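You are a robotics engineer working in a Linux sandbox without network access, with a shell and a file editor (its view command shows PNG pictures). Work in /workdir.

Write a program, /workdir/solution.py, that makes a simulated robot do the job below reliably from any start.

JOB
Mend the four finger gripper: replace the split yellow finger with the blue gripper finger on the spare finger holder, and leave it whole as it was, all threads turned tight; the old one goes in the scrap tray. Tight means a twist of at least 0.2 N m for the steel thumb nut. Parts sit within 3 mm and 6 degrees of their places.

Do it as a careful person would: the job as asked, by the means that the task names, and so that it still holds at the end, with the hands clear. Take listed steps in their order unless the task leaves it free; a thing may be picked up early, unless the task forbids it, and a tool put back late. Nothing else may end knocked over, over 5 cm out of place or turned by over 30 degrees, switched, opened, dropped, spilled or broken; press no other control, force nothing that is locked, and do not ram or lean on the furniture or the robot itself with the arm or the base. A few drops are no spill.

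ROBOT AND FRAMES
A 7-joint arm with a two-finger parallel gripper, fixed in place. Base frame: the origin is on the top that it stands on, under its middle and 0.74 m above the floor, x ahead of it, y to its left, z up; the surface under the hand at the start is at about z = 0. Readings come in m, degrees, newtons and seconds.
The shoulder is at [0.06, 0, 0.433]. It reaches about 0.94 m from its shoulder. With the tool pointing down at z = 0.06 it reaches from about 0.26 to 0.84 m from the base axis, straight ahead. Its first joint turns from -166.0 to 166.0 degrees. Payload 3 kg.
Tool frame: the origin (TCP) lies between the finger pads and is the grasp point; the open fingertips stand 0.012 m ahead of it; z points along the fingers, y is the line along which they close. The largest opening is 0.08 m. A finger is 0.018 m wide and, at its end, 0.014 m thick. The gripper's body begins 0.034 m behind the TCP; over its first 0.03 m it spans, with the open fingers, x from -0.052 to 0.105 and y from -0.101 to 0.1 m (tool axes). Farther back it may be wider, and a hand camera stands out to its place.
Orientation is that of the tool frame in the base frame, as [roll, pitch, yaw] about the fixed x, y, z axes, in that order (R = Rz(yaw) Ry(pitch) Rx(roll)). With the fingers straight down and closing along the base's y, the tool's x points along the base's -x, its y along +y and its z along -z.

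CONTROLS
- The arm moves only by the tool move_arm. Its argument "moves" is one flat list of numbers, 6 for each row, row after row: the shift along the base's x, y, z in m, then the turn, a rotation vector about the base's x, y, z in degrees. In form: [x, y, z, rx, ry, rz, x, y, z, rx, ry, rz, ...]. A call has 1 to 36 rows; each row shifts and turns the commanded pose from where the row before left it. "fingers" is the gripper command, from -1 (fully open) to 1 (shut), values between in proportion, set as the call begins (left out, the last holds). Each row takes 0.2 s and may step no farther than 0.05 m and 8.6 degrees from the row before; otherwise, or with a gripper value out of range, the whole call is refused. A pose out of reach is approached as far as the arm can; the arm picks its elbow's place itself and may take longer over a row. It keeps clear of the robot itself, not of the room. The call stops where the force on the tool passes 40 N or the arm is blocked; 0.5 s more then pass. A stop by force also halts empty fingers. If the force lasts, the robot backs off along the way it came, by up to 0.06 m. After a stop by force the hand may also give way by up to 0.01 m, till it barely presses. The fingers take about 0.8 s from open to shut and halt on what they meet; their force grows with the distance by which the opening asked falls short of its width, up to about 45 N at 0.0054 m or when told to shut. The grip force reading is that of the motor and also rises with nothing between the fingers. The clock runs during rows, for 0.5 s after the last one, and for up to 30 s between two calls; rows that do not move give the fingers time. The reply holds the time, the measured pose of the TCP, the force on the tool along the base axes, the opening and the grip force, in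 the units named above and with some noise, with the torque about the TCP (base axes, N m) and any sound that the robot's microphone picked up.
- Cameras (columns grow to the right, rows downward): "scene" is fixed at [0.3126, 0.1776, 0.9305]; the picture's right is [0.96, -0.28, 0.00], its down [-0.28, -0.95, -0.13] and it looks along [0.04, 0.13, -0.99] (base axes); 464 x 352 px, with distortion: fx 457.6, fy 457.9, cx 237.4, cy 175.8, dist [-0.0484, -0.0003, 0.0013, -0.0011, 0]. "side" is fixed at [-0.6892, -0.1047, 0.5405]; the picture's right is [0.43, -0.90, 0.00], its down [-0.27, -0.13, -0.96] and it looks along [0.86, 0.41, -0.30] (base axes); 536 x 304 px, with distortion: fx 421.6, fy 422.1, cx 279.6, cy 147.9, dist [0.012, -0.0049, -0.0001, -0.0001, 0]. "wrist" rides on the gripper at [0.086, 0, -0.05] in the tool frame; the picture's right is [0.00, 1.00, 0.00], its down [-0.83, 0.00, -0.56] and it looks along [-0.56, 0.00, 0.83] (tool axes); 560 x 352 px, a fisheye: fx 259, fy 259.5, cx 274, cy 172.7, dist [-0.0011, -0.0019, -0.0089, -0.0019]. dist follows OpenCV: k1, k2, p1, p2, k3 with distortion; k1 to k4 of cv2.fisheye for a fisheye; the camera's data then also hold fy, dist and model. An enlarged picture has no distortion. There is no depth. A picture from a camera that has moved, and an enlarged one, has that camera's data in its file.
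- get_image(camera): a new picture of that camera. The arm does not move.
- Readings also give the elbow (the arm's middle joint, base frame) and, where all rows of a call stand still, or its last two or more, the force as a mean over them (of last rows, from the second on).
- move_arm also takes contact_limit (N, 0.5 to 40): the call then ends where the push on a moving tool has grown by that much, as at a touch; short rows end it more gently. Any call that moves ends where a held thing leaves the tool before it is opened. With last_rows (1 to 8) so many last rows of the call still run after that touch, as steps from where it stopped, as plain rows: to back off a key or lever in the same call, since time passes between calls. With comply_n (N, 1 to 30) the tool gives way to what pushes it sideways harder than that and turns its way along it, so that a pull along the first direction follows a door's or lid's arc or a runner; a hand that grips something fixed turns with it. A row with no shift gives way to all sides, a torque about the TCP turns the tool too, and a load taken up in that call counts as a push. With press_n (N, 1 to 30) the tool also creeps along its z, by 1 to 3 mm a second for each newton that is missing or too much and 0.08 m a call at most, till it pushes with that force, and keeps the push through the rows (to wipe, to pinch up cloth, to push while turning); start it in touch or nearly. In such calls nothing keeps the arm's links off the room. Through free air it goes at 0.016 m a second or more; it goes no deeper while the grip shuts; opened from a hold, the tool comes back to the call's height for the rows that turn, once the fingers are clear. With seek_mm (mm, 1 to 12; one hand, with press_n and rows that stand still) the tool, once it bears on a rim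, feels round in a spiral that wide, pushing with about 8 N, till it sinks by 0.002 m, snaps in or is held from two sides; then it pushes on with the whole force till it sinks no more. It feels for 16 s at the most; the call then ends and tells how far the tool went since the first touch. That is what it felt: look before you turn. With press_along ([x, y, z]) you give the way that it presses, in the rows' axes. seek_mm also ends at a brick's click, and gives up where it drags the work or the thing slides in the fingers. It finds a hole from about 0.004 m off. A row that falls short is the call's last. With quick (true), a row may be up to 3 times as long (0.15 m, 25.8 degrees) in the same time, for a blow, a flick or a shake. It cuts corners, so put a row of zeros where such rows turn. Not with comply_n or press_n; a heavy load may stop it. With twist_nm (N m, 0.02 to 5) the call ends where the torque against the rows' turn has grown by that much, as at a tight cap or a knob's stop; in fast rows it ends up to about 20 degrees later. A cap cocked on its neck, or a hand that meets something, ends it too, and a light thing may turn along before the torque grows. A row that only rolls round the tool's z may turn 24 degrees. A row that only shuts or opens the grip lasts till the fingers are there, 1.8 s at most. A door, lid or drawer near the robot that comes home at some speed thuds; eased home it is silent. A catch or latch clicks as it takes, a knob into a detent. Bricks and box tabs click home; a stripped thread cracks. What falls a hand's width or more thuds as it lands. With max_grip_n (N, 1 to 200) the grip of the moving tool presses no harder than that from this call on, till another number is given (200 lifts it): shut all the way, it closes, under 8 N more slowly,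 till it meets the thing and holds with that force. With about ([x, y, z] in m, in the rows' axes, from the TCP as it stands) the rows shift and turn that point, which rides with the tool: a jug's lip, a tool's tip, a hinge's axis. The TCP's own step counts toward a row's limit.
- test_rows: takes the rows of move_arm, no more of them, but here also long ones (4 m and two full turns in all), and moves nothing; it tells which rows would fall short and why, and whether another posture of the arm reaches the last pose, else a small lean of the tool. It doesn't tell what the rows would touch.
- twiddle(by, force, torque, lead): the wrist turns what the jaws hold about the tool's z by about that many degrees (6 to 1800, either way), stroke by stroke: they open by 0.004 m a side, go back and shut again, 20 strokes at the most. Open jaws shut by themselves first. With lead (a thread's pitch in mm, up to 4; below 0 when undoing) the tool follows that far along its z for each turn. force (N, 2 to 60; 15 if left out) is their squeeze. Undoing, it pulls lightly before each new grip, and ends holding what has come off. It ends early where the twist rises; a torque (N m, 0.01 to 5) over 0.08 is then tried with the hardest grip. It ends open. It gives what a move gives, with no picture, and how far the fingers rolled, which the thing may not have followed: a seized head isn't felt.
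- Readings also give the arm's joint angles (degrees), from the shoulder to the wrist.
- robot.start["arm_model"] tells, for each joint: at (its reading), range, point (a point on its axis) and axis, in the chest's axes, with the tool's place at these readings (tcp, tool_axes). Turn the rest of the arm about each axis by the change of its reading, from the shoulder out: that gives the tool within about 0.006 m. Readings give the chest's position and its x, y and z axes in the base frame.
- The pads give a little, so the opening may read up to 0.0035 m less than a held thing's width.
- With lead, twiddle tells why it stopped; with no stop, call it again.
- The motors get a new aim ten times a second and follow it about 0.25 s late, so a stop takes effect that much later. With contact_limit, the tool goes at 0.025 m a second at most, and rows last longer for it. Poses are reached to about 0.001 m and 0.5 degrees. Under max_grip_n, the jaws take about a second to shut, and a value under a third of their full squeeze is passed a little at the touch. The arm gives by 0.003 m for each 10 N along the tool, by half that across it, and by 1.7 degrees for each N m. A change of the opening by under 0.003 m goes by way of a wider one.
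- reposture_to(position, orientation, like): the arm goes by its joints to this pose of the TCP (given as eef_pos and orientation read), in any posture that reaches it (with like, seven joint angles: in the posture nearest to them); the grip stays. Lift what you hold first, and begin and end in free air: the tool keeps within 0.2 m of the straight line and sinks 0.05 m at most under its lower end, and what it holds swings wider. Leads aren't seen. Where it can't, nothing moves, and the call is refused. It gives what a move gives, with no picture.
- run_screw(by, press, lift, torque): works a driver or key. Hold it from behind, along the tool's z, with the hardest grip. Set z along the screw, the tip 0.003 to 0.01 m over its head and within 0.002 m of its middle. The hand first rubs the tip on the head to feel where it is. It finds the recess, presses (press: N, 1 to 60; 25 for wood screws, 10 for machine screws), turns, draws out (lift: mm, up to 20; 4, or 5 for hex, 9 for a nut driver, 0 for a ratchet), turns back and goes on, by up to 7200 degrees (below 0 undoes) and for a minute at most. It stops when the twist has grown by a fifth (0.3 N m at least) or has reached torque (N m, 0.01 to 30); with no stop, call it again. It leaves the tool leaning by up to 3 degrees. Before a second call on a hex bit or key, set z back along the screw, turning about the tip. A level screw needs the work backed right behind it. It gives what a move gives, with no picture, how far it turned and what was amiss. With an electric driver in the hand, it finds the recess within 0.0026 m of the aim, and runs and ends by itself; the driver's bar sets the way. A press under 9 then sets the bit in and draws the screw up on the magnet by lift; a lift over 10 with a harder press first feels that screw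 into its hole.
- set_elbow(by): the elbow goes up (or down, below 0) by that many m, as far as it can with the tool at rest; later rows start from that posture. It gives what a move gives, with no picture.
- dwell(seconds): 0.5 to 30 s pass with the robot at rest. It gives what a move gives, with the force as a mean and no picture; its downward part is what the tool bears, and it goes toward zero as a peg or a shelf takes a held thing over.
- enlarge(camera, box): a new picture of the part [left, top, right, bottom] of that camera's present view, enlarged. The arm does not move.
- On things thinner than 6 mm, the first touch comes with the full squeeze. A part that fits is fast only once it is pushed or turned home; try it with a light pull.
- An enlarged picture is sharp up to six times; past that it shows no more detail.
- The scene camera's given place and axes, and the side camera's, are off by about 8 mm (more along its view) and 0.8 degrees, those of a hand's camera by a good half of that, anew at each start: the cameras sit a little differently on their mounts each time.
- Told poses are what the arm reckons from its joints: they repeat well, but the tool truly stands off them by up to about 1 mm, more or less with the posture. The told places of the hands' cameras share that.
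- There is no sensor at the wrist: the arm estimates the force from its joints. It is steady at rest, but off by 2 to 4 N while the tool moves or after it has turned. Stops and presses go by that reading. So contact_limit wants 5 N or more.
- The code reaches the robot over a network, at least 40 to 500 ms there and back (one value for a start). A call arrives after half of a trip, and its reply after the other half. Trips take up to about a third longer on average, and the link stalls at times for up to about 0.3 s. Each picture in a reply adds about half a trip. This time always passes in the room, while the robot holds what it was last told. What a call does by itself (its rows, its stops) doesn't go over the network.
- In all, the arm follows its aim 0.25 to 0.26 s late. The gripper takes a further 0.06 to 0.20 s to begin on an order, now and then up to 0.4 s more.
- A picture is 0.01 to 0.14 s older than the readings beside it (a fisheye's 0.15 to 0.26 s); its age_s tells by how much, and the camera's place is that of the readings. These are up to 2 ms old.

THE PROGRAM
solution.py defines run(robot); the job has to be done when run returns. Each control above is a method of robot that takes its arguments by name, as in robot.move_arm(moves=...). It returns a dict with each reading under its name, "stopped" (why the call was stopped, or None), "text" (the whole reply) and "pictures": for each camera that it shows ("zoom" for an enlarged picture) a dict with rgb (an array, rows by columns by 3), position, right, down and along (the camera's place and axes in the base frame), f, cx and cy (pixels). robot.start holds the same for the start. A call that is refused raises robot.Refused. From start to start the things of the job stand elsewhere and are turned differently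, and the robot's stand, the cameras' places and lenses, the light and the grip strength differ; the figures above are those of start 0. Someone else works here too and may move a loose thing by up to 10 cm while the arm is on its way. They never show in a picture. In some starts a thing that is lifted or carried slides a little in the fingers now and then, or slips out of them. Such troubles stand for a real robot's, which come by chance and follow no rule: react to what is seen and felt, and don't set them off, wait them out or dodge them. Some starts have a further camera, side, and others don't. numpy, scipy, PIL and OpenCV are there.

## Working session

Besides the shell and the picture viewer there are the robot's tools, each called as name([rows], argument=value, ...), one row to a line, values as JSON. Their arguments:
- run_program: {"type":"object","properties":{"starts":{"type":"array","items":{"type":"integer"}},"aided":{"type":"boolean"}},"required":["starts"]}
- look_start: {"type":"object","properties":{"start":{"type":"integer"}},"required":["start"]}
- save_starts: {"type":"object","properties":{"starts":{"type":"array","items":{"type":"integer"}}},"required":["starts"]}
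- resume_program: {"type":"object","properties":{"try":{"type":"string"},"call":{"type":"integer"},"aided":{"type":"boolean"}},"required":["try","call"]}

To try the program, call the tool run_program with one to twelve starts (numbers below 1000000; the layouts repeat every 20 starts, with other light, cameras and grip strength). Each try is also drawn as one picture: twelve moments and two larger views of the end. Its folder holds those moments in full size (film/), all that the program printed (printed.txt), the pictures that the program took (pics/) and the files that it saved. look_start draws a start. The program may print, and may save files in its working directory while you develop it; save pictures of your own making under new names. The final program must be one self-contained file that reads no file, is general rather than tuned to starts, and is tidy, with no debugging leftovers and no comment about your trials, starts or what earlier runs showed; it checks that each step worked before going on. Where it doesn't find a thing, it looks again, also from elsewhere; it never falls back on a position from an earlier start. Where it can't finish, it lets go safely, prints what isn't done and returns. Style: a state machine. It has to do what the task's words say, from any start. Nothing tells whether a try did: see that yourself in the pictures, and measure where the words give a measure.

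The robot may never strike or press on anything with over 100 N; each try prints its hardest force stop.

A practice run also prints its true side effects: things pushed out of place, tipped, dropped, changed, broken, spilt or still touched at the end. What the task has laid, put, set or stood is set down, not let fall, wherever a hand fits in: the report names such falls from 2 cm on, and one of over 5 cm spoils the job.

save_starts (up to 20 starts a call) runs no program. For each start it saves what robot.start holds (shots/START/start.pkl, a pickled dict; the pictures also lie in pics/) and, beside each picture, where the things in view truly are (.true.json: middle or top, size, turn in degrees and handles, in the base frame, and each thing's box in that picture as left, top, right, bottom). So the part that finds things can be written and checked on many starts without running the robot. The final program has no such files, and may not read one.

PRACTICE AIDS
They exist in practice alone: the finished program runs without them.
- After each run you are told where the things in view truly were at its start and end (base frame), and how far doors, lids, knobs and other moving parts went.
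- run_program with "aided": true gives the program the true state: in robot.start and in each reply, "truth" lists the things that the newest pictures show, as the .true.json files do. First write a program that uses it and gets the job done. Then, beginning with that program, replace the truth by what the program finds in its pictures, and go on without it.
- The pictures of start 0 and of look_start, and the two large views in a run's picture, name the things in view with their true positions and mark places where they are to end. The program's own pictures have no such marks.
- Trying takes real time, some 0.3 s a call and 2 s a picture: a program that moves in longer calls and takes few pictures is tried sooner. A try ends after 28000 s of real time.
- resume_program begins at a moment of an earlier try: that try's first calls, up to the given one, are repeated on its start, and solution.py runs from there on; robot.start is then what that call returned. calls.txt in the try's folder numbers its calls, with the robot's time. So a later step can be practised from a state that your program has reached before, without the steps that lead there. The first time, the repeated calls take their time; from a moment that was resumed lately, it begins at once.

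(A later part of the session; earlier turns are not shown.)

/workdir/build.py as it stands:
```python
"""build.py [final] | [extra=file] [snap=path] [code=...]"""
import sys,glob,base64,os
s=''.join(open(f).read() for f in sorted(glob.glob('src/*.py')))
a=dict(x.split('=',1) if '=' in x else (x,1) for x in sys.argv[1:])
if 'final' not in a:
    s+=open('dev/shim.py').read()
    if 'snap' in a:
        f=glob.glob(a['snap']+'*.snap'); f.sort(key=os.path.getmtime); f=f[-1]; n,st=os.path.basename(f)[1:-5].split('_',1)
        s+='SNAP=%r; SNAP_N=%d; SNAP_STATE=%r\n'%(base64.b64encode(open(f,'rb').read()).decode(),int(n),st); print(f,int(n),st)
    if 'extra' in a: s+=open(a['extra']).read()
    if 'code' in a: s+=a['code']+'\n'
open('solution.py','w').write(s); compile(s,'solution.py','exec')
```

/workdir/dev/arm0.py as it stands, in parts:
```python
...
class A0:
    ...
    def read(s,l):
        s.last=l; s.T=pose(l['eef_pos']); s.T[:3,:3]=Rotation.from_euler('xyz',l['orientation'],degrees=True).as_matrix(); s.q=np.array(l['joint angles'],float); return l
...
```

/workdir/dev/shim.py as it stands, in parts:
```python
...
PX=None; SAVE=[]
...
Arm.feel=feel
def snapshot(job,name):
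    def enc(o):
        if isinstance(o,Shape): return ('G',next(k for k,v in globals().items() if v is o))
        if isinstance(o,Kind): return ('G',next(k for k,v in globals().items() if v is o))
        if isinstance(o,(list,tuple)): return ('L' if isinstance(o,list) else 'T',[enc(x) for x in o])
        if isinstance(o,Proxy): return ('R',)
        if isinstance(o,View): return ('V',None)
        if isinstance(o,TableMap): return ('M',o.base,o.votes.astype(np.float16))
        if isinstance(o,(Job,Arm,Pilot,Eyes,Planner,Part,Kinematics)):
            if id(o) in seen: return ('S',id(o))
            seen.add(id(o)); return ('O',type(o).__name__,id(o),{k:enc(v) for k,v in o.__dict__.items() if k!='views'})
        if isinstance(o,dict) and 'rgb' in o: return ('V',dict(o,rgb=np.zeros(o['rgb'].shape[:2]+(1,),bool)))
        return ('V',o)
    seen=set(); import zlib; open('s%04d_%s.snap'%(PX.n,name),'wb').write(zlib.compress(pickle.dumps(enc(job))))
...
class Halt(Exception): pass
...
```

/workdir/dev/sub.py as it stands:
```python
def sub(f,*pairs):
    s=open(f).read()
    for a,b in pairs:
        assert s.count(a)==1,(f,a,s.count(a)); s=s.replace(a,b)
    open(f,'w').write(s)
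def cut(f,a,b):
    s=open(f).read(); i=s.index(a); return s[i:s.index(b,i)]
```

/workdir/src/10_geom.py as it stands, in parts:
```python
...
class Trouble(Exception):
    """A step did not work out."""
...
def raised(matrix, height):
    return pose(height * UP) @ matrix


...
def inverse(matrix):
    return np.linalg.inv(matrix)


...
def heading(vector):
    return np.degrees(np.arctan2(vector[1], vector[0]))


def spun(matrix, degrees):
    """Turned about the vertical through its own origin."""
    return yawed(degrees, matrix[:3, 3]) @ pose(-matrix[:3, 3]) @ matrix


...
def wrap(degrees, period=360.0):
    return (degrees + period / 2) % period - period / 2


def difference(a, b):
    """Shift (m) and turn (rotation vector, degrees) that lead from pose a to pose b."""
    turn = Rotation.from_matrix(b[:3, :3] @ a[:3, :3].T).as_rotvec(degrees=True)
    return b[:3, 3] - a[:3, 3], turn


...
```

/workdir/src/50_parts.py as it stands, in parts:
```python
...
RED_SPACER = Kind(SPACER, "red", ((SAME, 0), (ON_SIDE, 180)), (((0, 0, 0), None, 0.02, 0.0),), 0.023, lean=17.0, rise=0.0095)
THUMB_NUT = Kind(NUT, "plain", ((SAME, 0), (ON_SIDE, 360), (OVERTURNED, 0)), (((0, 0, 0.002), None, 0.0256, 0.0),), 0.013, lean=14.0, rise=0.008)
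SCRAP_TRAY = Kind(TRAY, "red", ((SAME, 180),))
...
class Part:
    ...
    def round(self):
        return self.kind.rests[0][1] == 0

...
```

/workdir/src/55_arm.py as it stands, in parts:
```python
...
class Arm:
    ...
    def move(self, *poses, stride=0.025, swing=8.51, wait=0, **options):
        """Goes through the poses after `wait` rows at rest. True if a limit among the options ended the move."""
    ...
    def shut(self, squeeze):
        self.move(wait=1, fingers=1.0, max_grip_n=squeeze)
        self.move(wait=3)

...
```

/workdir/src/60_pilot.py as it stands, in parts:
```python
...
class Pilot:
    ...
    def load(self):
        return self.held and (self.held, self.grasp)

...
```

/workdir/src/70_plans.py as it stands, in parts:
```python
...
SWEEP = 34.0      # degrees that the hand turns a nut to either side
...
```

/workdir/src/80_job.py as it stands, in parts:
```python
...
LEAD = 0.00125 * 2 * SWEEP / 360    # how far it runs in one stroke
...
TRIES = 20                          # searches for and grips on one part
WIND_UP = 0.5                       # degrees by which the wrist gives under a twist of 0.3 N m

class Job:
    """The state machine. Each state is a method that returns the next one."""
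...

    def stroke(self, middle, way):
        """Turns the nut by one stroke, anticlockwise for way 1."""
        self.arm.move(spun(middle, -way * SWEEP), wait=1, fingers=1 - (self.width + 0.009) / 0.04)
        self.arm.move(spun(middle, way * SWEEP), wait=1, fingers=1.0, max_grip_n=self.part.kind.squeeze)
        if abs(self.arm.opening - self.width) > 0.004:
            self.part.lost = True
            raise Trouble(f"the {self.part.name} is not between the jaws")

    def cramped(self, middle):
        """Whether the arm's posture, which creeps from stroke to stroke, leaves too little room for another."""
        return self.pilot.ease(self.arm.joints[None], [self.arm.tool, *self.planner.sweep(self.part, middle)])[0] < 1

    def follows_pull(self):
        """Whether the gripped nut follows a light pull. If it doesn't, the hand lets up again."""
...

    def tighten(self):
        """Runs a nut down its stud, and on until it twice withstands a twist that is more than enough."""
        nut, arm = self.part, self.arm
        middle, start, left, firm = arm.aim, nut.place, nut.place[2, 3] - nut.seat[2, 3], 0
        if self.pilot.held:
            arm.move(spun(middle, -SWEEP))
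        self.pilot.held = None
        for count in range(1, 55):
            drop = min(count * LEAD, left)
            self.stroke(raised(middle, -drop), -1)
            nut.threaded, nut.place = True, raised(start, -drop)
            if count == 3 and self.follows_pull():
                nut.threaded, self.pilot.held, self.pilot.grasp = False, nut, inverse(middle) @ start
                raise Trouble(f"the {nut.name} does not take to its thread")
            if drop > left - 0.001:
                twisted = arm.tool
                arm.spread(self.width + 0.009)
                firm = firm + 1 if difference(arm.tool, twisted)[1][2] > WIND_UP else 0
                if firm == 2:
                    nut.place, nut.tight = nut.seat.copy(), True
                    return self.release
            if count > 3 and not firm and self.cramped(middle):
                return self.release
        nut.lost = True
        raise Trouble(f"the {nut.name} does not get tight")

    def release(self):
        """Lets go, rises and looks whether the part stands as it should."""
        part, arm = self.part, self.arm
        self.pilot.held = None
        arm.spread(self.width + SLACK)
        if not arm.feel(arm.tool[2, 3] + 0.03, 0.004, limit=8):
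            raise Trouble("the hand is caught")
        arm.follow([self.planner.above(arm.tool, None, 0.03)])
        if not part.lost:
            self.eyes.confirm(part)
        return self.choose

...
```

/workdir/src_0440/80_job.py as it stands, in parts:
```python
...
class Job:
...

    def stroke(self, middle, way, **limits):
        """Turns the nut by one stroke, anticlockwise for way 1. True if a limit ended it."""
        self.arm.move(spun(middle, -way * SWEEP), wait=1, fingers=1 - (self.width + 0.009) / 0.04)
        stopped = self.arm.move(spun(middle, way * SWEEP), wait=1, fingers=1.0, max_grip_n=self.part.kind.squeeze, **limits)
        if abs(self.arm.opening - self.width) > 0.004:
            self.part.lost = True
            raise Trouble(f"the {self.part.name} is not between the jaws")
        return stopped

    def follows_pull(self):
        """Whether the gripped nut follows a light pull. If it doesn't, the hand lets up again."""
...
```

```bash
cd /workdir && cat dev/e13.py | head -60; cat runs/017_start18/printed.txt | cut -c1-200 | tail -40; cat dev/e14.py | head -40; ls runs/017_start18 runs/016_start18 | head -30
```

```text
def soft(a,T,lim=6,stride=0.0006):
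    return a.go(T,stride=stride,contact_limit=lim)
def brief(a,tag):
    l=a.last; print(tag,l['t'],'p',l['eef_pos'],'yaw',l['orientation'][2],'F',l['wrist_force'],'T',l['ft_torque'],'op',l['opening'],l['grasp_force'],(l['stopped'] or '')[:60],[x for x in l['text'].split('\n') if 'sound' in x or 'hear' in x or 'micro' in x])
def run(robot):
    C=np.array([0.3359,0.2864,0]); a=A0(robot,C); a.side=a.look('side','side'); N=C-0.068*U
    H=lambda p,z,y=45,l=17: hand_pose(p+z*Z,y,l)
    a.go(at_height(a.T,0.125),H(N,0.125,77)); a.settle(H(N,0.122,77)); brief(a,'above'); a.at('n0',N+0.105*Z,0.025); a.at('n0s',N+0.105*Z,0.025,'side')
    soft(a,H(N,0.105,77)); brief(a,'touch'); a.at('n1s',N+0.105*Z,0.025,'side'); print(a.tru('nut',N))
    z=a.T[2,3]
    for i in range(45):
        if i: a.go(H(N,z,77),fingers=0.15,pre=1)
        kw=dict(press_n=4,press_along=[0,0,-1]) if i<4 else dict(twist_nm=0.3)
        a.rows([[0]*6],fingers=1,max_grip_n=30)
        a.rows([[0,0,0,0,0,-8]]*8,**kw); brief(a,str(i))
        if i<4: z=a.T[2,3]
        else: z=max(z-0.00022,0.106)
        if i in(1,3,10): a.at('m%d'%i,N+0.105*Z,0.025,'side'); print(a.tru('nut',N))
        if i>20 and a.last['stopped']: break
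    a.at('tight',N+0.105*Z,0.025,'side'); print(a.tru('nut',N))
    for g in (30,45,200):
        a.go(H(N,0.106,60),fingers=0.15,pre=1); a.rows([[0]*6],fingers=1,max_grip_n=g); a.rows([[0]*6]*3); brief(a,'grip')
        for i in range(8):
            a.rows([[0,0,0,0,0,-0.7],[0]*6,[0]*6]); brief(a,'  step')
        a.at('t%d'%g,N+0.105*Z,0.02); print(a.tru('nut',N))
    a.go(H(N,0.106,45),fingers=0.15,pre=1); a.rows([[0]*6],fingers=1,max_grip_n=200); a.rows([[0]*6]*3); brief(a,'grip')
    for i in range(12):
        a.rows([[0,0,0,0,0,0.7],[0]*6,[0]*6]); brief(a,'  undo')
    a.at('u',N+0.105*Z,0.02); print(a.tru('nut',N))
  step 781.7 p [0.2879, 0.2384, 0.1057] yaw 57.2 F [0.4, -0.4, -0.5] T [0.13, 0.01, 0.11] op 0.0179 25.0  []
  step 783.0 p [0.2879, 0.2385, 0.1057] yaw 56.4 F [-0.2, -0.3, -0.3] T [0.13, -0.08, 0.07] op 0.0179 24.9  []
  step 784.3 p [0.2879, 0.2385, 0.1056] yaw 55.9 F [-0.5, 0.0, 0.9] T [0.03, -0.08, 0.06] op 0.0179 24.9  []
  step 785.6 p [0.2879, 0.2386, 0.1056] yaw 54.9 F [-0.3, -0.7, 0.3] T [0.12, -0.07, 0.12] op 0.0179 24.7  []
  step 787.0 p [0.2878, 0.2386, 0.1056] yaw 54.4 F [-0.3, -0.6, -0.1] T [0.13, -0.07, 0.12] op 0.0179 25.2  []
([0.251, 0.281, 0.008], -124.0, 180)
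grip 791.1 p [0.2878, 0.2384, 0.1061] yaw 59.9 F [0.7, -2.8, -0.7] T [0.32, 0.06, 0.1] op 0.0175 42.1  []
  step 792.5 p [0.2878, 0.2384, 0.1061] yaw 59.4 F [2.6, -1.2, -0.9] T [0.2, 0.25, 0.13] op 0.0175 42.0  []
  step 793.8 p [0.2878, 0.2384, 0.1061] yaw 58.4 F [0.9, 0.7, 0.0] T [-0.01, 0.12, 0.06] op 0.0175 42.2  []
  step 795.1 p [0.2878, 0.2385, 0.106] yaw 57.9 F [0.4, -0.3, 0.1] T [0.09, 0.09, 0.08] op 0.0175 42.1  []
  step 796.4 p [0.2877, 0.2385, 0.106] yaw 57.0 F [1.8, 1.3, 1.4] T [-0.07, 0.24, 0.08] op 0.0175 41.7  []
  step 797.7 p [0.2877, 0.2385, 0.1059] yaw 56.5 F [0.9, -0.5, 1.6] T [0.11, 0.17, 0.1] op 0.0175 42.2  []
  step 799.1 p [0.2881, 0.2379, 0.1059] yaw 55.7 F [-1.8, 1.1, 0.7] T [-0.05, -0.01, 0.05] op 0.0175 41.9  []
  step 800.4 p [0.2881, 0.2379, 0.1059] yaw 55.2 F [0.2, 2.6, 2.2] T [-0.26, 0.14, 0.07] op 0.0175 41.6  []
  step 801.7 p [0.2879, 0.238, 0.1063] yaw 54.3 F [0.7, 0.2, -0.5] T [0.05, 0.07, 0.07] op 0.0175 42.0  []
([0.251, 0.281, 0.008], -124.0, 180)
grip 806.0 p [0.288, 0.2383, 0.1063] yaw 59.8 F [-0.7, -0.2, 1.5] T [0.01, -0.05, -0.09] op 0.0175 41.9  []
  step 807.4 p [0.288, 0.2383, 0.1062] yaw 59.3 F [0.9, 0.8, -0.3] T [-0.05, 0.11, -0.04] op 0.0175 42.3  []
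  step 808.7 p [0.2879, 0.2383, 0.1062] yaw 58.8 F [-0.9, -0.9, 0.1] T [0.1, -0.05, -0.08] op 0.0175 42.1  []
  step 810.0 p [0.288, 0.2383, 0.1061] yaw 57.9 F [-1.3, -0.1, 1.6] T [-0.02, -0.08, -0.08] op 0.0175 42.2  []
  step 811.4 p [0.288, 0.2383, 0.106] yaw 57.1 F [-1.6, -0.1, 1.7] T [-0.01, -0.07, -0.06] op 0.0175 42.2  []
  step 812.7 p [0.288, 0.2383, 0.106] yaw 56.6 F [-1.4, 0.8, 0.7] T [-0.05, -0.07, -0.08] op 0.0175 42.1  []
  step 814.0 p [0.2879, 0.2383, 0.106] yaw 55.7 F [-0.9, -0.4, 0.9] T [0.07, -0.03, -0.06] op 0.0175 41.3  []
  step 815.3 p [0.2879, 0.2383, 0.1059] yaw 55.2 F [0.5, 0.2, 1.1] T [-0.04, 0.06, -0.02] op 0.0175 42.1  []
  step 816.7 p [0.2879, 0.2383, 0.1059] yaw 54.4 F [2.6, 1.4, 1.2] T [-0.12, 0.19, -0.01] op 0.0175 42.4  []
([0.251, 0.281, 0.008], -124.0, 180)
grip 821.1 p [0.2875, 0.2377, 0.1065] yaw 45.0 F [-0.9, 0.1, 0.8] T [0.02, -0.01, 0.0] op 0.0174 42.1  []
  undo 822.5 p [0.2876, 0.2378, 0.1065] yaw 45.4 F [-1.9, -2.3, 0.3] T [0.02, 0.02, 0.01] op 0.0174 41.5  []
  undo 823.9 p [0.2876, 0.2379, 0.1065] yaw 46.4 F [-1.8, -3.7, -0.5] T [0.1, 0.0, 0.03] op 0.0174 42.3  []
  undo 825.2 p [0.2875, 0.2378, 0.1065] yaw 46.9 F [-2.1, -3.6, 0.3] T [0.07, 0.01, 0.01] op 0.0174 42.2  []
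  undo 826.5 p [0.2876, 0.2379, 0.1065] yaw 47.4 F [-1.2, -3.7, 0.3] T [0.09, 0.1, 0.01] op 0.0174 42.2  []
  undo 827.8 p [0.2874, 0.2379, 0.1065] yaw 48.4 F [-1.8, -4.2, -0.2] T [0.13, 0.08, 0.01] op 0.0174 42.0  []
  undo 829.1 p [0.2875, 0.238, 0.1065] yaw 49.2 F [-1.7, -3.9, 0.2] T [0.16, 0.1, 0.05] op 0.0174 42.1  []
  undo 830.5 p [0.2876, 0.238, 0.1065] yaw 49.7 F [-2.0, -3.2, 1.1] T [0.11, 0.05, 0.02] op 0.0174 42.3  []
  undo 831.8 p [0.2876, 0.2379, 0.1064] yaw 50.5 F [-1.8, -1.9, -0.4] T [0.04, 0.0, 0.0] op 0.0174 41.3  []
  undo 833.2 p [0.2876, 0.2379, 0.1064] yaw 51.2 F [-2.4, -2.7, 0.6] T [0.1, -0.14, -0.02] op 0.0174 41.8  []
  undo 834.5 p [0.2876, 0.2379, 0.1064] yaw 51.7 F [-2.6, -3.1, 1.5] T [0.1, -0.14, -0.03] op 0.0174 42.3  []
  undo 835.8 p [0.2876, 0.2379, 0.1063] yaw 52.7 F [-2.4, -3.5, 0.5] T [0.15, -0.1, 0.0] op 0.0174 42.0  []
  undo 837.1 p [0.2876, 0.2379, 0.1063] yaw 53.2 F [-0.5, -2.7, -0.5] T [0.06, 0.07, 0.02] op 0.0174 41.5  []
([0.251, 0.281, 0.008], -124.0, 180)
def run(robot):
    C=np.array([0.336,0.216,0]); a=A0(robot,C); P=C+0.1*U+0.16*V
    a.go(hand_pose(P+0.3*Z,225,0),hand_pose(P+0.03*Z,225,0),fingers=0.5,stride=0.025)
    a.go(hand_pose(P+0.008*Z,225,0),stride=0.001,contact_limit=6); a.show('touch')
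    def b(t): print(t,a.last['t'],a.last['eef_pos'],a.last['wrist_force'],a.last['opening'],a.last['stopped'])
    a.rows([[0,0,-0.003,0,0,0],[0]*6,[0]*6]); b('press')
    for i in range(3): a.rows([[0]*6]*3); b('zero')
    a.rows([[0,0,0.0005,0,0,0],[0]*6,[0]*6]); b('up .5')
    a.rows([[0,0,0.0025,0,0,0],[0]*6,[0]*6]); b('up 2.5')
    a.rows([[0,0,0.01,0,0,0],[0]*6,[0]*6]); b('up 10')
    for i in range(10): a.rows([[0.0002,0,0,0,0,0],[0]*6]); b('x.2')
    for i in range(6): a.rows([[-0.0002,0,0,0,0,0],[0]*6]); b('x-.2')
    a.go(raised(a.T,0.1))
runs/016_start18:
calls.txt
film
film.png
g0.pkl
g0.png
g1.pkl
g1.png
g2.pkl
g2.png
g3.pkl
g3.png
g4.pkl
g4.png
h0.pkl
h0.png
h1.pkl
h1.png
h2.pkl
h2.png
h3.pkl
h3.png
pics
printed.txt
solution.py
x.pkl
x.png

runs/017_start18:
calls.txt
```

```bash
cd /workdir && cat dev/x3.py; for r in 029 030 031; do echo == $r; cat runs/${r}_start2/printed.txt | cut -c1-150 | head -70; done
```

```text
def PATCH(job):
    a=job.arm
    def loosen():
        mid=a.aim; nut=job.part
        def tru():
            r=PX.get_image(camera='wrist'); return [(t['centre'][2],t['yaw']) for t in r['truth'] if 'nut' in t['name'] and np.linalg.norm(np.array(t['centre'])-mid[:3,3])<0.03]
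        def rd(tag,t=True):
            T=[PX.dwell(seconds=0.5)['ft_torque'][2] for _ in range(2)]; print(tag,'yaw %.1f'%wrap(heading(a.tool[:3,0])-heading(mid[:3,0])),'aim %.1f'%wrap(heading(a.aim[:3,0])-heading(mid[:3,0])),'Tz',a.torque[2],T,'op',a.opening,'Fz',a.force[2],tru() if t else '')
        for i in range(5):
            a.move(spun(mid,30),wait=1,fingers=0.135); rd('open'); a.shut(30); rd('shut')
            s=a.move(spun(mid,-30),swing=4,twist_nm=0.4); rd('stroke %s'%s)
            if s: print(PX.last['text'][-400:])
            if s and i: break
        for k in range(4): a.move(spun(a.aim,-2)); rd('more')
        a.spread(0.0346); rd('open')
        raise Halt()
    Job.loosen=lambda self: loosen()
== 029
Traceback (most recent call last):
  File "solution.py", line 1740, in run
    job=restore(base64.b64decode(SNAP)); PX.__dict__['n']=SNAP_N; PATCH(job); job.run(getattr(job,SNAP_STATE))
                                                                              ~~~~~~~^^^^^^^^^^^^^^^^^^^^^^^^^
  File "solution.py", line 1386, in run
    state = state()
  File "solution.py", line 1728, in g
    snapshot(self,name)
    ~~~~~~~~^^^^^^^^^^^
  File "solution.py", line 1709, in snapshot
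    seen=set(); import zlib; open('s%04d_%s.snap'%(PX.n,name),'wb').write(zlib.compress(pickle.dumps(enc(job))))
                                                                                        ~~~~~~~~~~~~^^^^^^^^^^
AttributeError: Can't get local object 'PATCH.<locals>.loosen'
== 030
[39 t0 cpu1] reach far thumb nut 
   fit confirm [44] q 0.93 [-0.2  0.1  1.9] [-0. -0. -0.]
open yaw -25.3 aim -25.0 Tz -0.01 [0.05, 0.03] op 0.035 [ 0.2  0.2 -0.5]
shut yaw -25.2 aim -25.0 Tz 0.08 [0.04, 0.18] op 0.0251 [ 0.2 -0.2 -0.6]
ccw yaw -23.3 aim -23.0 Tz 0.12 [0.2, 0.24] op 0.0251 [ 0.2 -0.2 -0.6]
ccw yaw -21.5 aim -21.0 Tz -0.05 [-0.04, -0.02] op 0.0251 [ 0.2 -0.2 -0.6]
ccw yaw -19.5 aim -19.0 Tz -0.06 [-0.03, -0.07] op 0.0251 [ 0.2 -0.2 -0.6]
ccw yaw -16.6 aim -16.0 Tz 0.25 [0.18, 0.18] op 0.0251 [ 0.2 -0.2 -0.6]
ccw yaw -12.2 aim -12.0 Tz -0.04 [-0.04, 0.0] op 0.0251 [ 0.2 -0.2 -0.6]
ccw yaw -6.4 aim -6.0 Tz 0.0 [0.02, 0.01] op 0.0251 [ 0.2 -0.2 -0.5]
ccw yaw -0.1 aim 0.0 Tz 0.08 [0.05, 0.07] op 0.0251 [ 0.2 -0.2 -0.5]
ccw yaw 9.9 aim 10.0 Tz 0.1 [0.09, 0.12] op 0.0251 [ 0.2 -0.1 -0.5]
ccw yaw 24.6 aim 25.0 Tz 0.29 [0.23, 0.24] op 0.0251 [ 0.1 -0.1 -0.4]
cw yaw 15.2 aim 15.0 Tz 0.23 [0.25, 0.24] op 0.0251 [ 0.2 -0.1 -0.4]
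cw yaw 0.2 aim 0.0 Tz 0.2 [0.15, 0.15] op 0.0251 [ 0.2 -0.2 -0.5]
cw yaw -5.8 aim -6.0 Tz 0.27 [0.24, 0.25] op 0.0251 [ 0.2 -0.2 -0.5]
cw yaw -11.9 aim -12.0 Tz 0.08 [0.2, 0.22] op 0.0251 [ 0.2 -0.2 -0.5]
cw yaw -15.7 aim -16.0 Tz 0.31 [0.27, 0.23] op 0.0251 [ 0.2 -0.2 -0.5]
cw yaw -18.9 aim -19.0 Tz 0.21 [0.22, 0.23] op 0.0251 [ 0.2 -0.2 -0.6]
cw yaw -22.1 aim -22.0 Tz 0.31 [0.23, 0.23] op 0.0251 [ 0.2 -0.2 -0.6]
cw yaw -23.9 aim -24.0 Tz 0.27 [0.13, 0.1] op 0.0251 [ 0.3 -0.2 -0.6]
cw yaw -26.0 aim -26.0 Tz 0.23 [0.18, 0.24] op 0.0251 [ 0.3 -0.2 -0.6]
cw yaw -28.0 aim -28.0 Tz 0.17 [0.13, 0.12] op 0.0251 [ 0.3 -0.2 -0.6]
cw yaw -30.0 aim -30.0 Tz 0.14 [0.11, 0.05] op 0.0251 [ 0.3 -0.2 -0.6]
cw yaw -32.0 aim -32.0 Tz -0.14 [-0.18, -0.13] op 0.0251 [ 0.3 -0.2 -0.6]
open yaw -32.1 aim -32.0 Tz -0.04 [0.0, 0.0] op 0.035 [ 0.3 -0.2 -0.7]
undone yaw 20.0 aim 20.0 Tz 0.2 [0.25, 0.24] op 0.0248 [ 0.2  0.  -0.1]
twist stop False yaw -31.9 aim -32.0 Tz -0.12 [-0.32, -0.2] op 0.0248 [ 0.3 -0.5 -0.3]
open yaw -32.2 aim -32.0 Tz -0.17 [-0.2, -0.19] op 0.0347 [ 0.2 -0.5 -0.3]
undone yaw 19.7 aim 20.0 Tz -0.02 [0.05, 0.04] op 0.0251 [ 0.3 -0.2 -0.1]
twist stop False yaw -31.8 aim -32.0 Tz -0.05 [-0.03, -0.11] op 0.0248 [-0.1 -0.5 -0.3]
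open yaw -31.9 aim -32.0 Tz -0.12 [-0.04, -0.12] op 0.0347 [-0.1 -0.5 -0.3]
quick 12.5 1.3999999999999773 [-0.1 -0.4 -0.3] [-0.1  0.2  0.1]
quick 12.5 2.0 [ 0.3 -0.1 -0.3] [-0.2 -0.  -0.4]
quick 20 2.0 [-0.2 -0.2 -0.5] [ 0.  -0.1  0.4]
quick 20 1.8000000000000114 [-0.5  1.  -0.1] [-0.   0.2 -0.2]
quick 25 1.900000000000034 [-0.7  0.3 -0.5] [-0.1  0.1  0.7]
quick 25 1.6999999999999886 [-0.5 -0.1 -0.3] [-0.2 -0.2 -0.4]
halted
== 031
[39 t0 cpu1] reach far thumb nut 
   fit confirm [44] q 0.98 [-0.1  0.2  1.8] [ 0. -0. -0.]
open yaw 30.0 aim 30.0 Tz 0.06 [0.11, 0.06] op 0.035 Fz -0.6 [(0.097, -135.0)]
shut yaw 29.7 aim 30.0 Tz 0.06 [0.16, 0.2] op 0.0251 Fz -0.4 [(0.097, -135.0)]
stroke False yaw -29.7 aim -30.0 Tz -0.08 [-0.11, -0.08] op 0.0248 Fz -0.9 [(0.097, -180.0)]
open yaw 30.1 aim 30.0 Tz -0.08 [-0.08, -0.2] op 0.0347 Fz 0.3 [(0.097, -180.0)]
shut yaw 29.8 aim 30.0 Tz -0.17 [-0.09, -0.03] op 0.0248 Fz -0.2 [(0.097, -180.0)]
stroke True yaw 14.7 aim 14.7 Tz -0.22 [0.09, 0.05] op 0.0248 Fz 2.2 [(0.097, 166.0)]
: 155.9
eef_pos: [0.4544, 0.3338, 0.1085]
orientation: [-179.8, -13.7, -120.0]
wrist_force: [-2.5, -3.5, 2.1]
mean force: [-1.84, -3.47, 1.97]
ft_torque: [-0.06, -0.24, 0.05]
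opening: 0.0248
grasp_force: 24.7
joint angles: [43.5, 34.4, -2.2, 121.7, -5.4, 37.0, -13.9]
elbow: [0.2412, 0.167, 0.6471]
chest position: [0.0002, 0.0, 0.4329]
chest axes: [[1.0, 0.0, 0.0], [0.0, 1.0, 0.0], [0.0, 0.0, 1.0]]
more yaw 13.6 aim 12.7 Tz 0.24 [-0.08, 0.04] op 0.0248 Fz 1.5 [(0.097, 165.0)]
more yaw 11.5 aim 10.7 Tz 0.4 [0.3, 0.01] op 0.0248 Fz 0.3 [(0.097, 165.0)]
more yaw 9.7 aim 8.7 Tz 0.22 [0.23, 0.16] op 0.0248 Fz 0.4 [(0.097, 164.0)]
more yaw 7.6 aim 6.7 Tz 0.17 [0.18, 0.07] op 0.0248 Fz 0.2 [(0.097, 164.0)]
open yaw 6.8 aim 6.7 Tz 0.01 [0.04, 0.03] op 0.035 Fz -0.2 [(0.097, 164.0)]
halted
```

```bash
cd /workdir && cat > dev/x7.py <<'E'

def trial(job):
    a=job.arm; mid=a.aim; nut=job.part
    def tru():
        r=PX.get_image(camera='wrist'); return [t['yaw'] for t in r['truth'] if 'nut' in t['name'] and np.linalg.norm(np.array(t['centre'])-mid[:3,3])<0.03]
    def lag(): return difference(a.aim,a.tool)[1][2]
    def at(): return wrap(heading(a.tool[:3,0])-heading(mid[:3,0]))
    def stroke(way,g,tw,ph=0):
        a.move(spun(mid,-way*(SWEEP-ph)),wait=1,fingers=0.135)
        s=a.move(spun(mid,way*SWEEP),wait=1,fingers=1.0,max_grip_n=g,twist_nm=tw)
        print(' stroke',way,g,tw,ph,'STOP' if s else '-','at %.0f lag %.1f'%(at(),lag()),'T',a.torque[2],'op',a.opening,tru())
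    def static(g,ph):
        a.move(spun(mid,ph),wait=1,fingers=0.135); l0=lag(); a.shut(g); out=[(round(lag(),1),a.torque[2])]
        for k in range(4): a.move(spun(a.aim,-2.5)); out.append((round(lag(),1),a.torque[2]))
        print(' static',g,ph,'%.1f'%l0,' '.join('%.1f/%.2f'%o for o in out),tru())
    print(tru())
    for i in range(3): stroke(1,30,0.3)
    for ph in (0,11): static(30,ph)
    for i in range(7): stroke(-1,30,0.3,(0,0,0,0,7,14,21)[i])
    for ph in (0,7,14,21): static(30,ph)
    for i in range(3): stroke(-1,200,0.45,7*i)
    for ph in (0,10): static(200,ph)
    a.move(mid,wait=1,fingers=0.0)
def loosen2(self):
    trial(self)
    if 'near' in self.part.name: raise Halt()
    self.part.layer=-1
    return self.release
Job.loosen=loosen2
E
python3 build.py snap=runs/039_start8/s0046_loosen extra=dev/x7.py
```

```text
runs/039_start8/s0046_loosen.snap 46 loosen
```

resume_program(try="039_start8", call=46, aided=true)

```text
start 8: the program ran to its end; ended at 366 s after 226 calls; force stops 0; side effects: none; picture: runs/041_start8/film.png
truly, at the start (base frame, m): blue gripper finger middle [0.368, 0.354, 0.115], turned 135.0 degrees; blue gripper finger middle [0.523, 0.401, 0.049], turned 12.0 degrees; blue gripper finger middle [0.403, 0.318, 0.115], turned -45.0 degrees; blue gripper finger middle [0.375, 0.29, 0.115], turned -45.0 degrees; retainer plate middle [0.371, 0.322, 0.076], turned -135.0 degrees; red spacer middle [0.419, 0.37, 0.085], turned -135.0 degrees; red spacer middle [0.323, 0.274, 0.085], turned -135.0 degrees; steel thumb nut middle [0.419, 0.37, 0.097], turned -135.0 degrees; steel thumb nut middle [0.323, 0.274, 0.097], turned -135.0 degrees; split yellow finger middle [0.339, 0.325, 0.115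], turned 135.0 degrees; mend scrap top [0.59, 0.513, 0.004], turned -135.0 degrees; spare finger holder middle [0.131, 0.223, 0.007], turned -135.0 degrees
truly, at the end (base frame, m): blue gripper finger middle [0.368, 0.354, 0.115], turned 135.0 degrees; blue gripper finger middle [0.523, 0.401, 0.049], turned 12.0 degrees; blue gripper finger middle [0.403, 0.318, 0.115], turned -45.0 degrees; blue gripper finger middle [0.374, 0.29, 0.115], turned -45.0 degrees; retainer plate middle [0.371, 0.322, 0.076], turned -135.0 degrees; red spacer middle [0.419, 0.37, 0.085], turned -135.0 degrees; red spacer middle [0.323, 0.274, 0.085], turned -137.0 degrees; steel thumb nut middle [0.419, 0.37, 0.097], turned 154.0 degrees; steel thumb nut middle [0.323, 0.274, 0.097], turned 173.0 degrees; split yellow finger middle [0.339, 0.325, 0.115], turned 135.0 degrees; mend scrap top [0.59, 0.513, 0.004], turned -135.0 degrees; spare finger holder middle [0.131, 0.223, 0.007], turned -135.0 degrees; gripper leaflet middle [0.52, 0.141, 0.133], turned -134.0 degrees; scrap tray middle [0.59, 0.513, 0.015], turned -135.0 degrees; stock carton middle [0.371, -0.103, 0.03], turned -134.0 degrees; stock carton middle [0.327, -0.146, 0.035], turned -136.0 degrees
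2 [164.0]
 stroke -1 30 0.3 21 - at -34 lag -0.0 T 0.05 op 0.0252 [164.0]
 static 30 0 0.4 0.1/0.03 0.2/0.17 0.3/0.03 0.3/-0.01 0.2/-0.18 [164.0]
 static 30 7 0.2 0.3/-0.07 0.4/0.15 0.6/0.02 0.3/0.14 0.5/0.00 [163.0]
 static 30 14 0.3 0.3/0.00 0.5/0.38 0.9/0.18 0.5/0.00 0.6/0.01 [163.0]
 static 30 21 0.1 -0.0/-0.28 -0.1/-0.23 0.1/-0.19 0.3/-0.08 0.5/-0.14 [162.0]
 stroke -1 200 0.45 0 - at -34 lag 0.4 T -0.06 op 0.0248 [155.0]
 stroke -1 200 0.45 7 STOP at 25 lag 0.0 T -0.14 op 0.0248 [155.0]
 stroke -1 200 0.45 14 STOP at 1 lag 0.0 T 0.1 op 0.0245 [155.0]
 static 200 0 0.2 0.4/0.13 0.9/0.49 0.9/0.45 0.8/0.18 0.4/0.26 [154.0]
 static 200 10 0.3 0.0/-0.21 0.1/0.21 0.8/0.15 0.8/0.33 0.8/0.42 [154.0]
[151 t214 cpu1] release far thumb nut 
   fit confirm [156] q 0.93 [-0.2  0.1 -0.4] [-0. -0.  0.]
[156 t219 cpu1] reach near thumb nut 
   reposture [ 57.   4. -18. 122.  20.  69.  -6.] True
   reposture [117. -23. -65. 142. 132. -22.  84.] True
   reposture [129.  17. -67. 154. 121.   8.  82.] True
   fit confirm [165] q 0.94 [ 0.2 -0.8  0.9] [0. 0. 0.]
[-135.0]
 stroke 1 30 0.3 0 - at 34 lag 0.3 T 0.03 op 0.0252 [-69.0]
 stroke 1 30 0.3 0 - at 34 lag 0.2 T -0.25 op 0.0247 [1.0]
 stroke 1 30 0.3 0 - at 34 lag 0.1 T -0.22 op 0.0247 [66.0]
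 static 30 0 -0.2 -0.2/0.09 0.1/-0.05 -0.1/-0.02 0.3/-0.10 -0.0/-0.20 [56.0]
 static 30 11 0.1 0.1/-0.21 0.2/-0.10 -0.0/-0.19 0.1/-0.19 -0.2/-0.08 [45.0]
 stroke -1 30 0.3 0 - at -34 lag -0.2 T 0.22 op 0.0252 [-23.0]
 stroke -1 30 0.3 0 STOP at 15 lag 0.0 T 0.19 op 0.0247 [-43.0]
 stroke -1 30 0.3 0 - at -34 lag 0.0 T 0.2 op 0.0252 [-110.0]
 stroke -1 30 0.3 0 - at -34 lag 0.2 T -0.01 op 0.0247 [-151.0]
 stroke -1 30 0.3 7 STOP at 14 lag 0.0 T 0.24 op 0.0247 [-165.0]
 stroke -1 30 0.3 14 STOP at -15 lag 0.0 T -0.28 op 0.0247 [-166.0]
 stroke -1 30 0.3 21 - at -34 lag 0.3 T 0.16 op 0.0252 [-166.0]
 static 30 0 0.4 0.5/-0.03 0.6/-0.05 0.6/0.05 0.6/-0.09 0.5/-0.13 [-166.0]
 static 30 7 0.7 0.7/0.03 1.0/0.12 0.9/0.22 0.6/-0.04 0.7/-0.03 [-167.0]
 static 30 14 0.5 0.6/-0.06 1.1/0.28 0.8/0.25 1.0/0.28 0.6/0.12 [-168.0]
 static 30 21 0.6 0.5/-0.24 0.4/-0.05 0.1/-0.11 0.5/0.12 0.6/0.18 [-168.0]
 stroke -1 200 0.45 0 - at -33 lag 0.7 T 0.25 op 0.0245 [176.0]
 stroke -1 200 0.45 7 STOP at 22 lag 0.0 T 0.02 op 0.0245 [175.0]
 stroke -1 200 0.45 14 STOP at -9 lag 0.0 T 0.25 op 0.0245 [174.0]
 static 200 0 0.7 0.3/-0.06 0.7/0.13 0.9/0.29 1.3/0.44 1.3/0.57 [174.0]
 static 200 10 0.6 0.6/0.18 0.7/0.42 0.6/0.31 0.9/0.17 0.7/0.29 [173.0]
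halted
```

```bash
cd /workdir; head -22 runs/041_start8/printed.txt; grep -h "truth" -m1 -r runs/041_start8/pics/*.json | head -0; python3 - <<'E'
import json,glob
f=sorted(glob.glob('/workdir/shots/8/pics/*.true.json'))[0]
for t in json.load(open(f))['things']:
    if 'nut' in t['name']: print(t)
E
```

```text
[-135.0]
 stroke 1 30 0.3 0 - at 34 lag -0.1 T -0.06 op 0.0252 [-67.0]
 stroke 1 30 0.3 0 - at 34 lag -0.3 T 0.06 op 0.0247 [2.0]
 stroke 1 30 0.3 0 - at 34 lag -0.0 T 0.03 op 0.0248 [69.0]
 static 30 0 -0.2 -0.1/0.04 -0.3/0.10 -0.1/0.10 0.1/0.15 -0.1/-0.03 [59.0]
 static 30 11 -0.0 -0.0/0.11 -0.2/0.31 -0.3/0.02 -0.1/-0.01 -0.0/0.27 [49.0]
 stroke -1 30 0.3 0 - at -34 lag -0.4 T -0.08 op 0.0252 [-20.0]
 stroke -1 30 0.3 0 - at -34 lag -0.5 T 0.12 op 0.0248 [-89.0]
 stroke -1 30 0.3 0 - at -34 lag 0.0 T 0.14 op 0.0247 [-156.0]
 stroke -1 30 0.3 0 - at -34 lag -0.4 T -0.06 op 0.0252 [165.0]
 stroke -1 30 0.3 7 STOP at 13 lag 0.0 T 0.03 op 0.0247 [165.0]
 stroke -1 30 0.3 14 - at -34 lag -0.1 T 0.07 op 0.0252 [164.0]
 stroke -1 30 0.3 21 - at -34 lag -0.0 T 0.05 op 0.0252 [164.0]
 static 30 0 0.4 0.1/0.03 0.2/0.17 0.3/0.03 0.3/-0.01 0.2/-0.18 [164.0]
 static 30 7 0.2 0.3/-0.07 0.4/0.15 0.6/0.02 0.3/0.14 0.5/0.00 [163.0]
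 static 30 14 0.3 0.3/0.00 0.5/0.38 0.9/0.18 0.5/0.00 0.6/0.01 [163.0]
 static 30 21 0.1 -0.0/-0.28 -0.1/-0.23 0.1/-0.19 0.3/-0.08 0.5/-0.14 [162.0]
 stroke -1 200 0.45 0 - at -34 lag 0.4 T -0.06 op 0.0248 [155.0]
 stroke -1 200 0.45 7 STOP at 25 lag 0.0 T -0.14 op 0.0248 [155.0]
 stroke -1 200 0.45 14 STOP at 1 lag 0.0 T 0.1 op 0.0245 [155.0]
 static 200 0 0.2 0.4/0.13 0.9/0.49 0.9/0.45 0.8/0.18 0.4/0.26 [154.0]
 static 200 10 0.3 0.0/-0.21 0.1/0.21 0.8/0.15 0.8/0.33 0.8/0.42 [154.0]
{'name': 'steel thumb nut', 'centre': [0.419, 0.37, 0.097], 'size': [0.026, 0.026, 0.015], 'yaw': -135.0, 'tilt': 0, 'foot_top_z': [0.09, 0.105], 'box': [254, 166, 266, 180]}
{'name': 'steel thumb nut', 'centre': [0.323, 0.274, 0.097], 'size': [0.026, 0.026, 0.015], 'yaw': -135.0, 'tilt': 0, 'foot_top_z': [0.09, 0.105], 'box': [316, 189, 330, 203]}
```

```bash
cd /workdir && python3 - <<'E'
exec(open('dev/sub.py').read())
f='src/80_job.py'
sub(f,(cut(f,"WIND_UP = 0.5","\n\n\nclass"),"TWIST = 0.45                        # N m; the reading is rough, so this is well over the 0.2 N m that are asked"),
(cut(f,"    def stroke(self","    def cramped"),'''    def stroke(self, middle, way, **limits):
        """Turns the nut by one stroke, anticlockwise for way 1. True if a limit ended the stroke."""
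        self.arm.move(spun(middle, -way * SWEEP), wait=1, fingers=1 - (self.width + 0.009) / 0.04)
        stopped = self.arm.move(spun(middle, way * SWEEP), wait=1, fingers=1.0, max_grip_n=self.part.kind.squeeze, **limits)
        if abs(self.arm.opening - self.width) > 0.004:
            self.part.lost = True
            raise Trouble(f"the {self.part.name} is not between the jaws")
        return stopped

'''),
(cut(f,"    def tighten(self","    def release"),'''    def tighten(self):
        """Runs a nut down its stud, and on until it has withstood the twist three times.

        Weak jaws slip on the nut before the full twist is reached, so less is asked with each further stroke.
        """
        nut, arm = self.part, self.arm
        middle, start, left, firm = arm.aim, nut.place, nut.place[2, 3] - nut.seat[2, 3], 0
        if self.pilot.held:
            arm.move(spun(middle, -SWEEP))
        self.pilot.held = None
        for count in range(1, int(left / LEAD) + 20):
            drop, beyond = min(count * LEAD, left), count - left / LEAD
            twist = float(np.interp(beyond, (4, 12), (TWIST, 0.3)))
            firm += self.stroke(raised(middle, -drop), -1, twist_nm=twist, swing=4.3 if beyond > -2 else 8.51) and beyond > -4
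            nut.threaded, nut.place = True, raised(start, -drop)
            if count == 3 and beyond < -8 and self.follows_pull():
                nut.threaded, self.pilot.held, self.pilot.grasp = False, nut, inverse(middle) @ start
                raise Trouble(f"the {nut.name} does not take to its thread")
            if firm == 3:
                nut.place, nut.tight = nut.seat.copy(), True
                return self.release
            if count > 3 and not firm and self.cramped(middle):
                return self.release
        nut.lost = True
        raise Trouble(f"the {nut.name} does not get tight")

'''))
sub('src/50_parts.py',("0.013, lean=14.0, rise=0.008)","0.013,\n                 lean=14.0, rise=0.008, squeeze=200.0)"))
sub('dev/shim.py',("def snapshot(job,name):",'''_stroke=Job.stroke
def stroke(self,m,way,**k):
    r=_stroke(self,m,way,**k)
    if r or k.get('swing',9)<5: print('%s%.2f'%('S' if r else '-',k['twist_nm']),end=' ')
    return r
Job.stroke=stroke
def snapshot(job,name):'''))
E
python3 build.py "code=HALT=lambda job,name: job.setbacks>6 or PX.t>2300"
```

```text
(no output)
```

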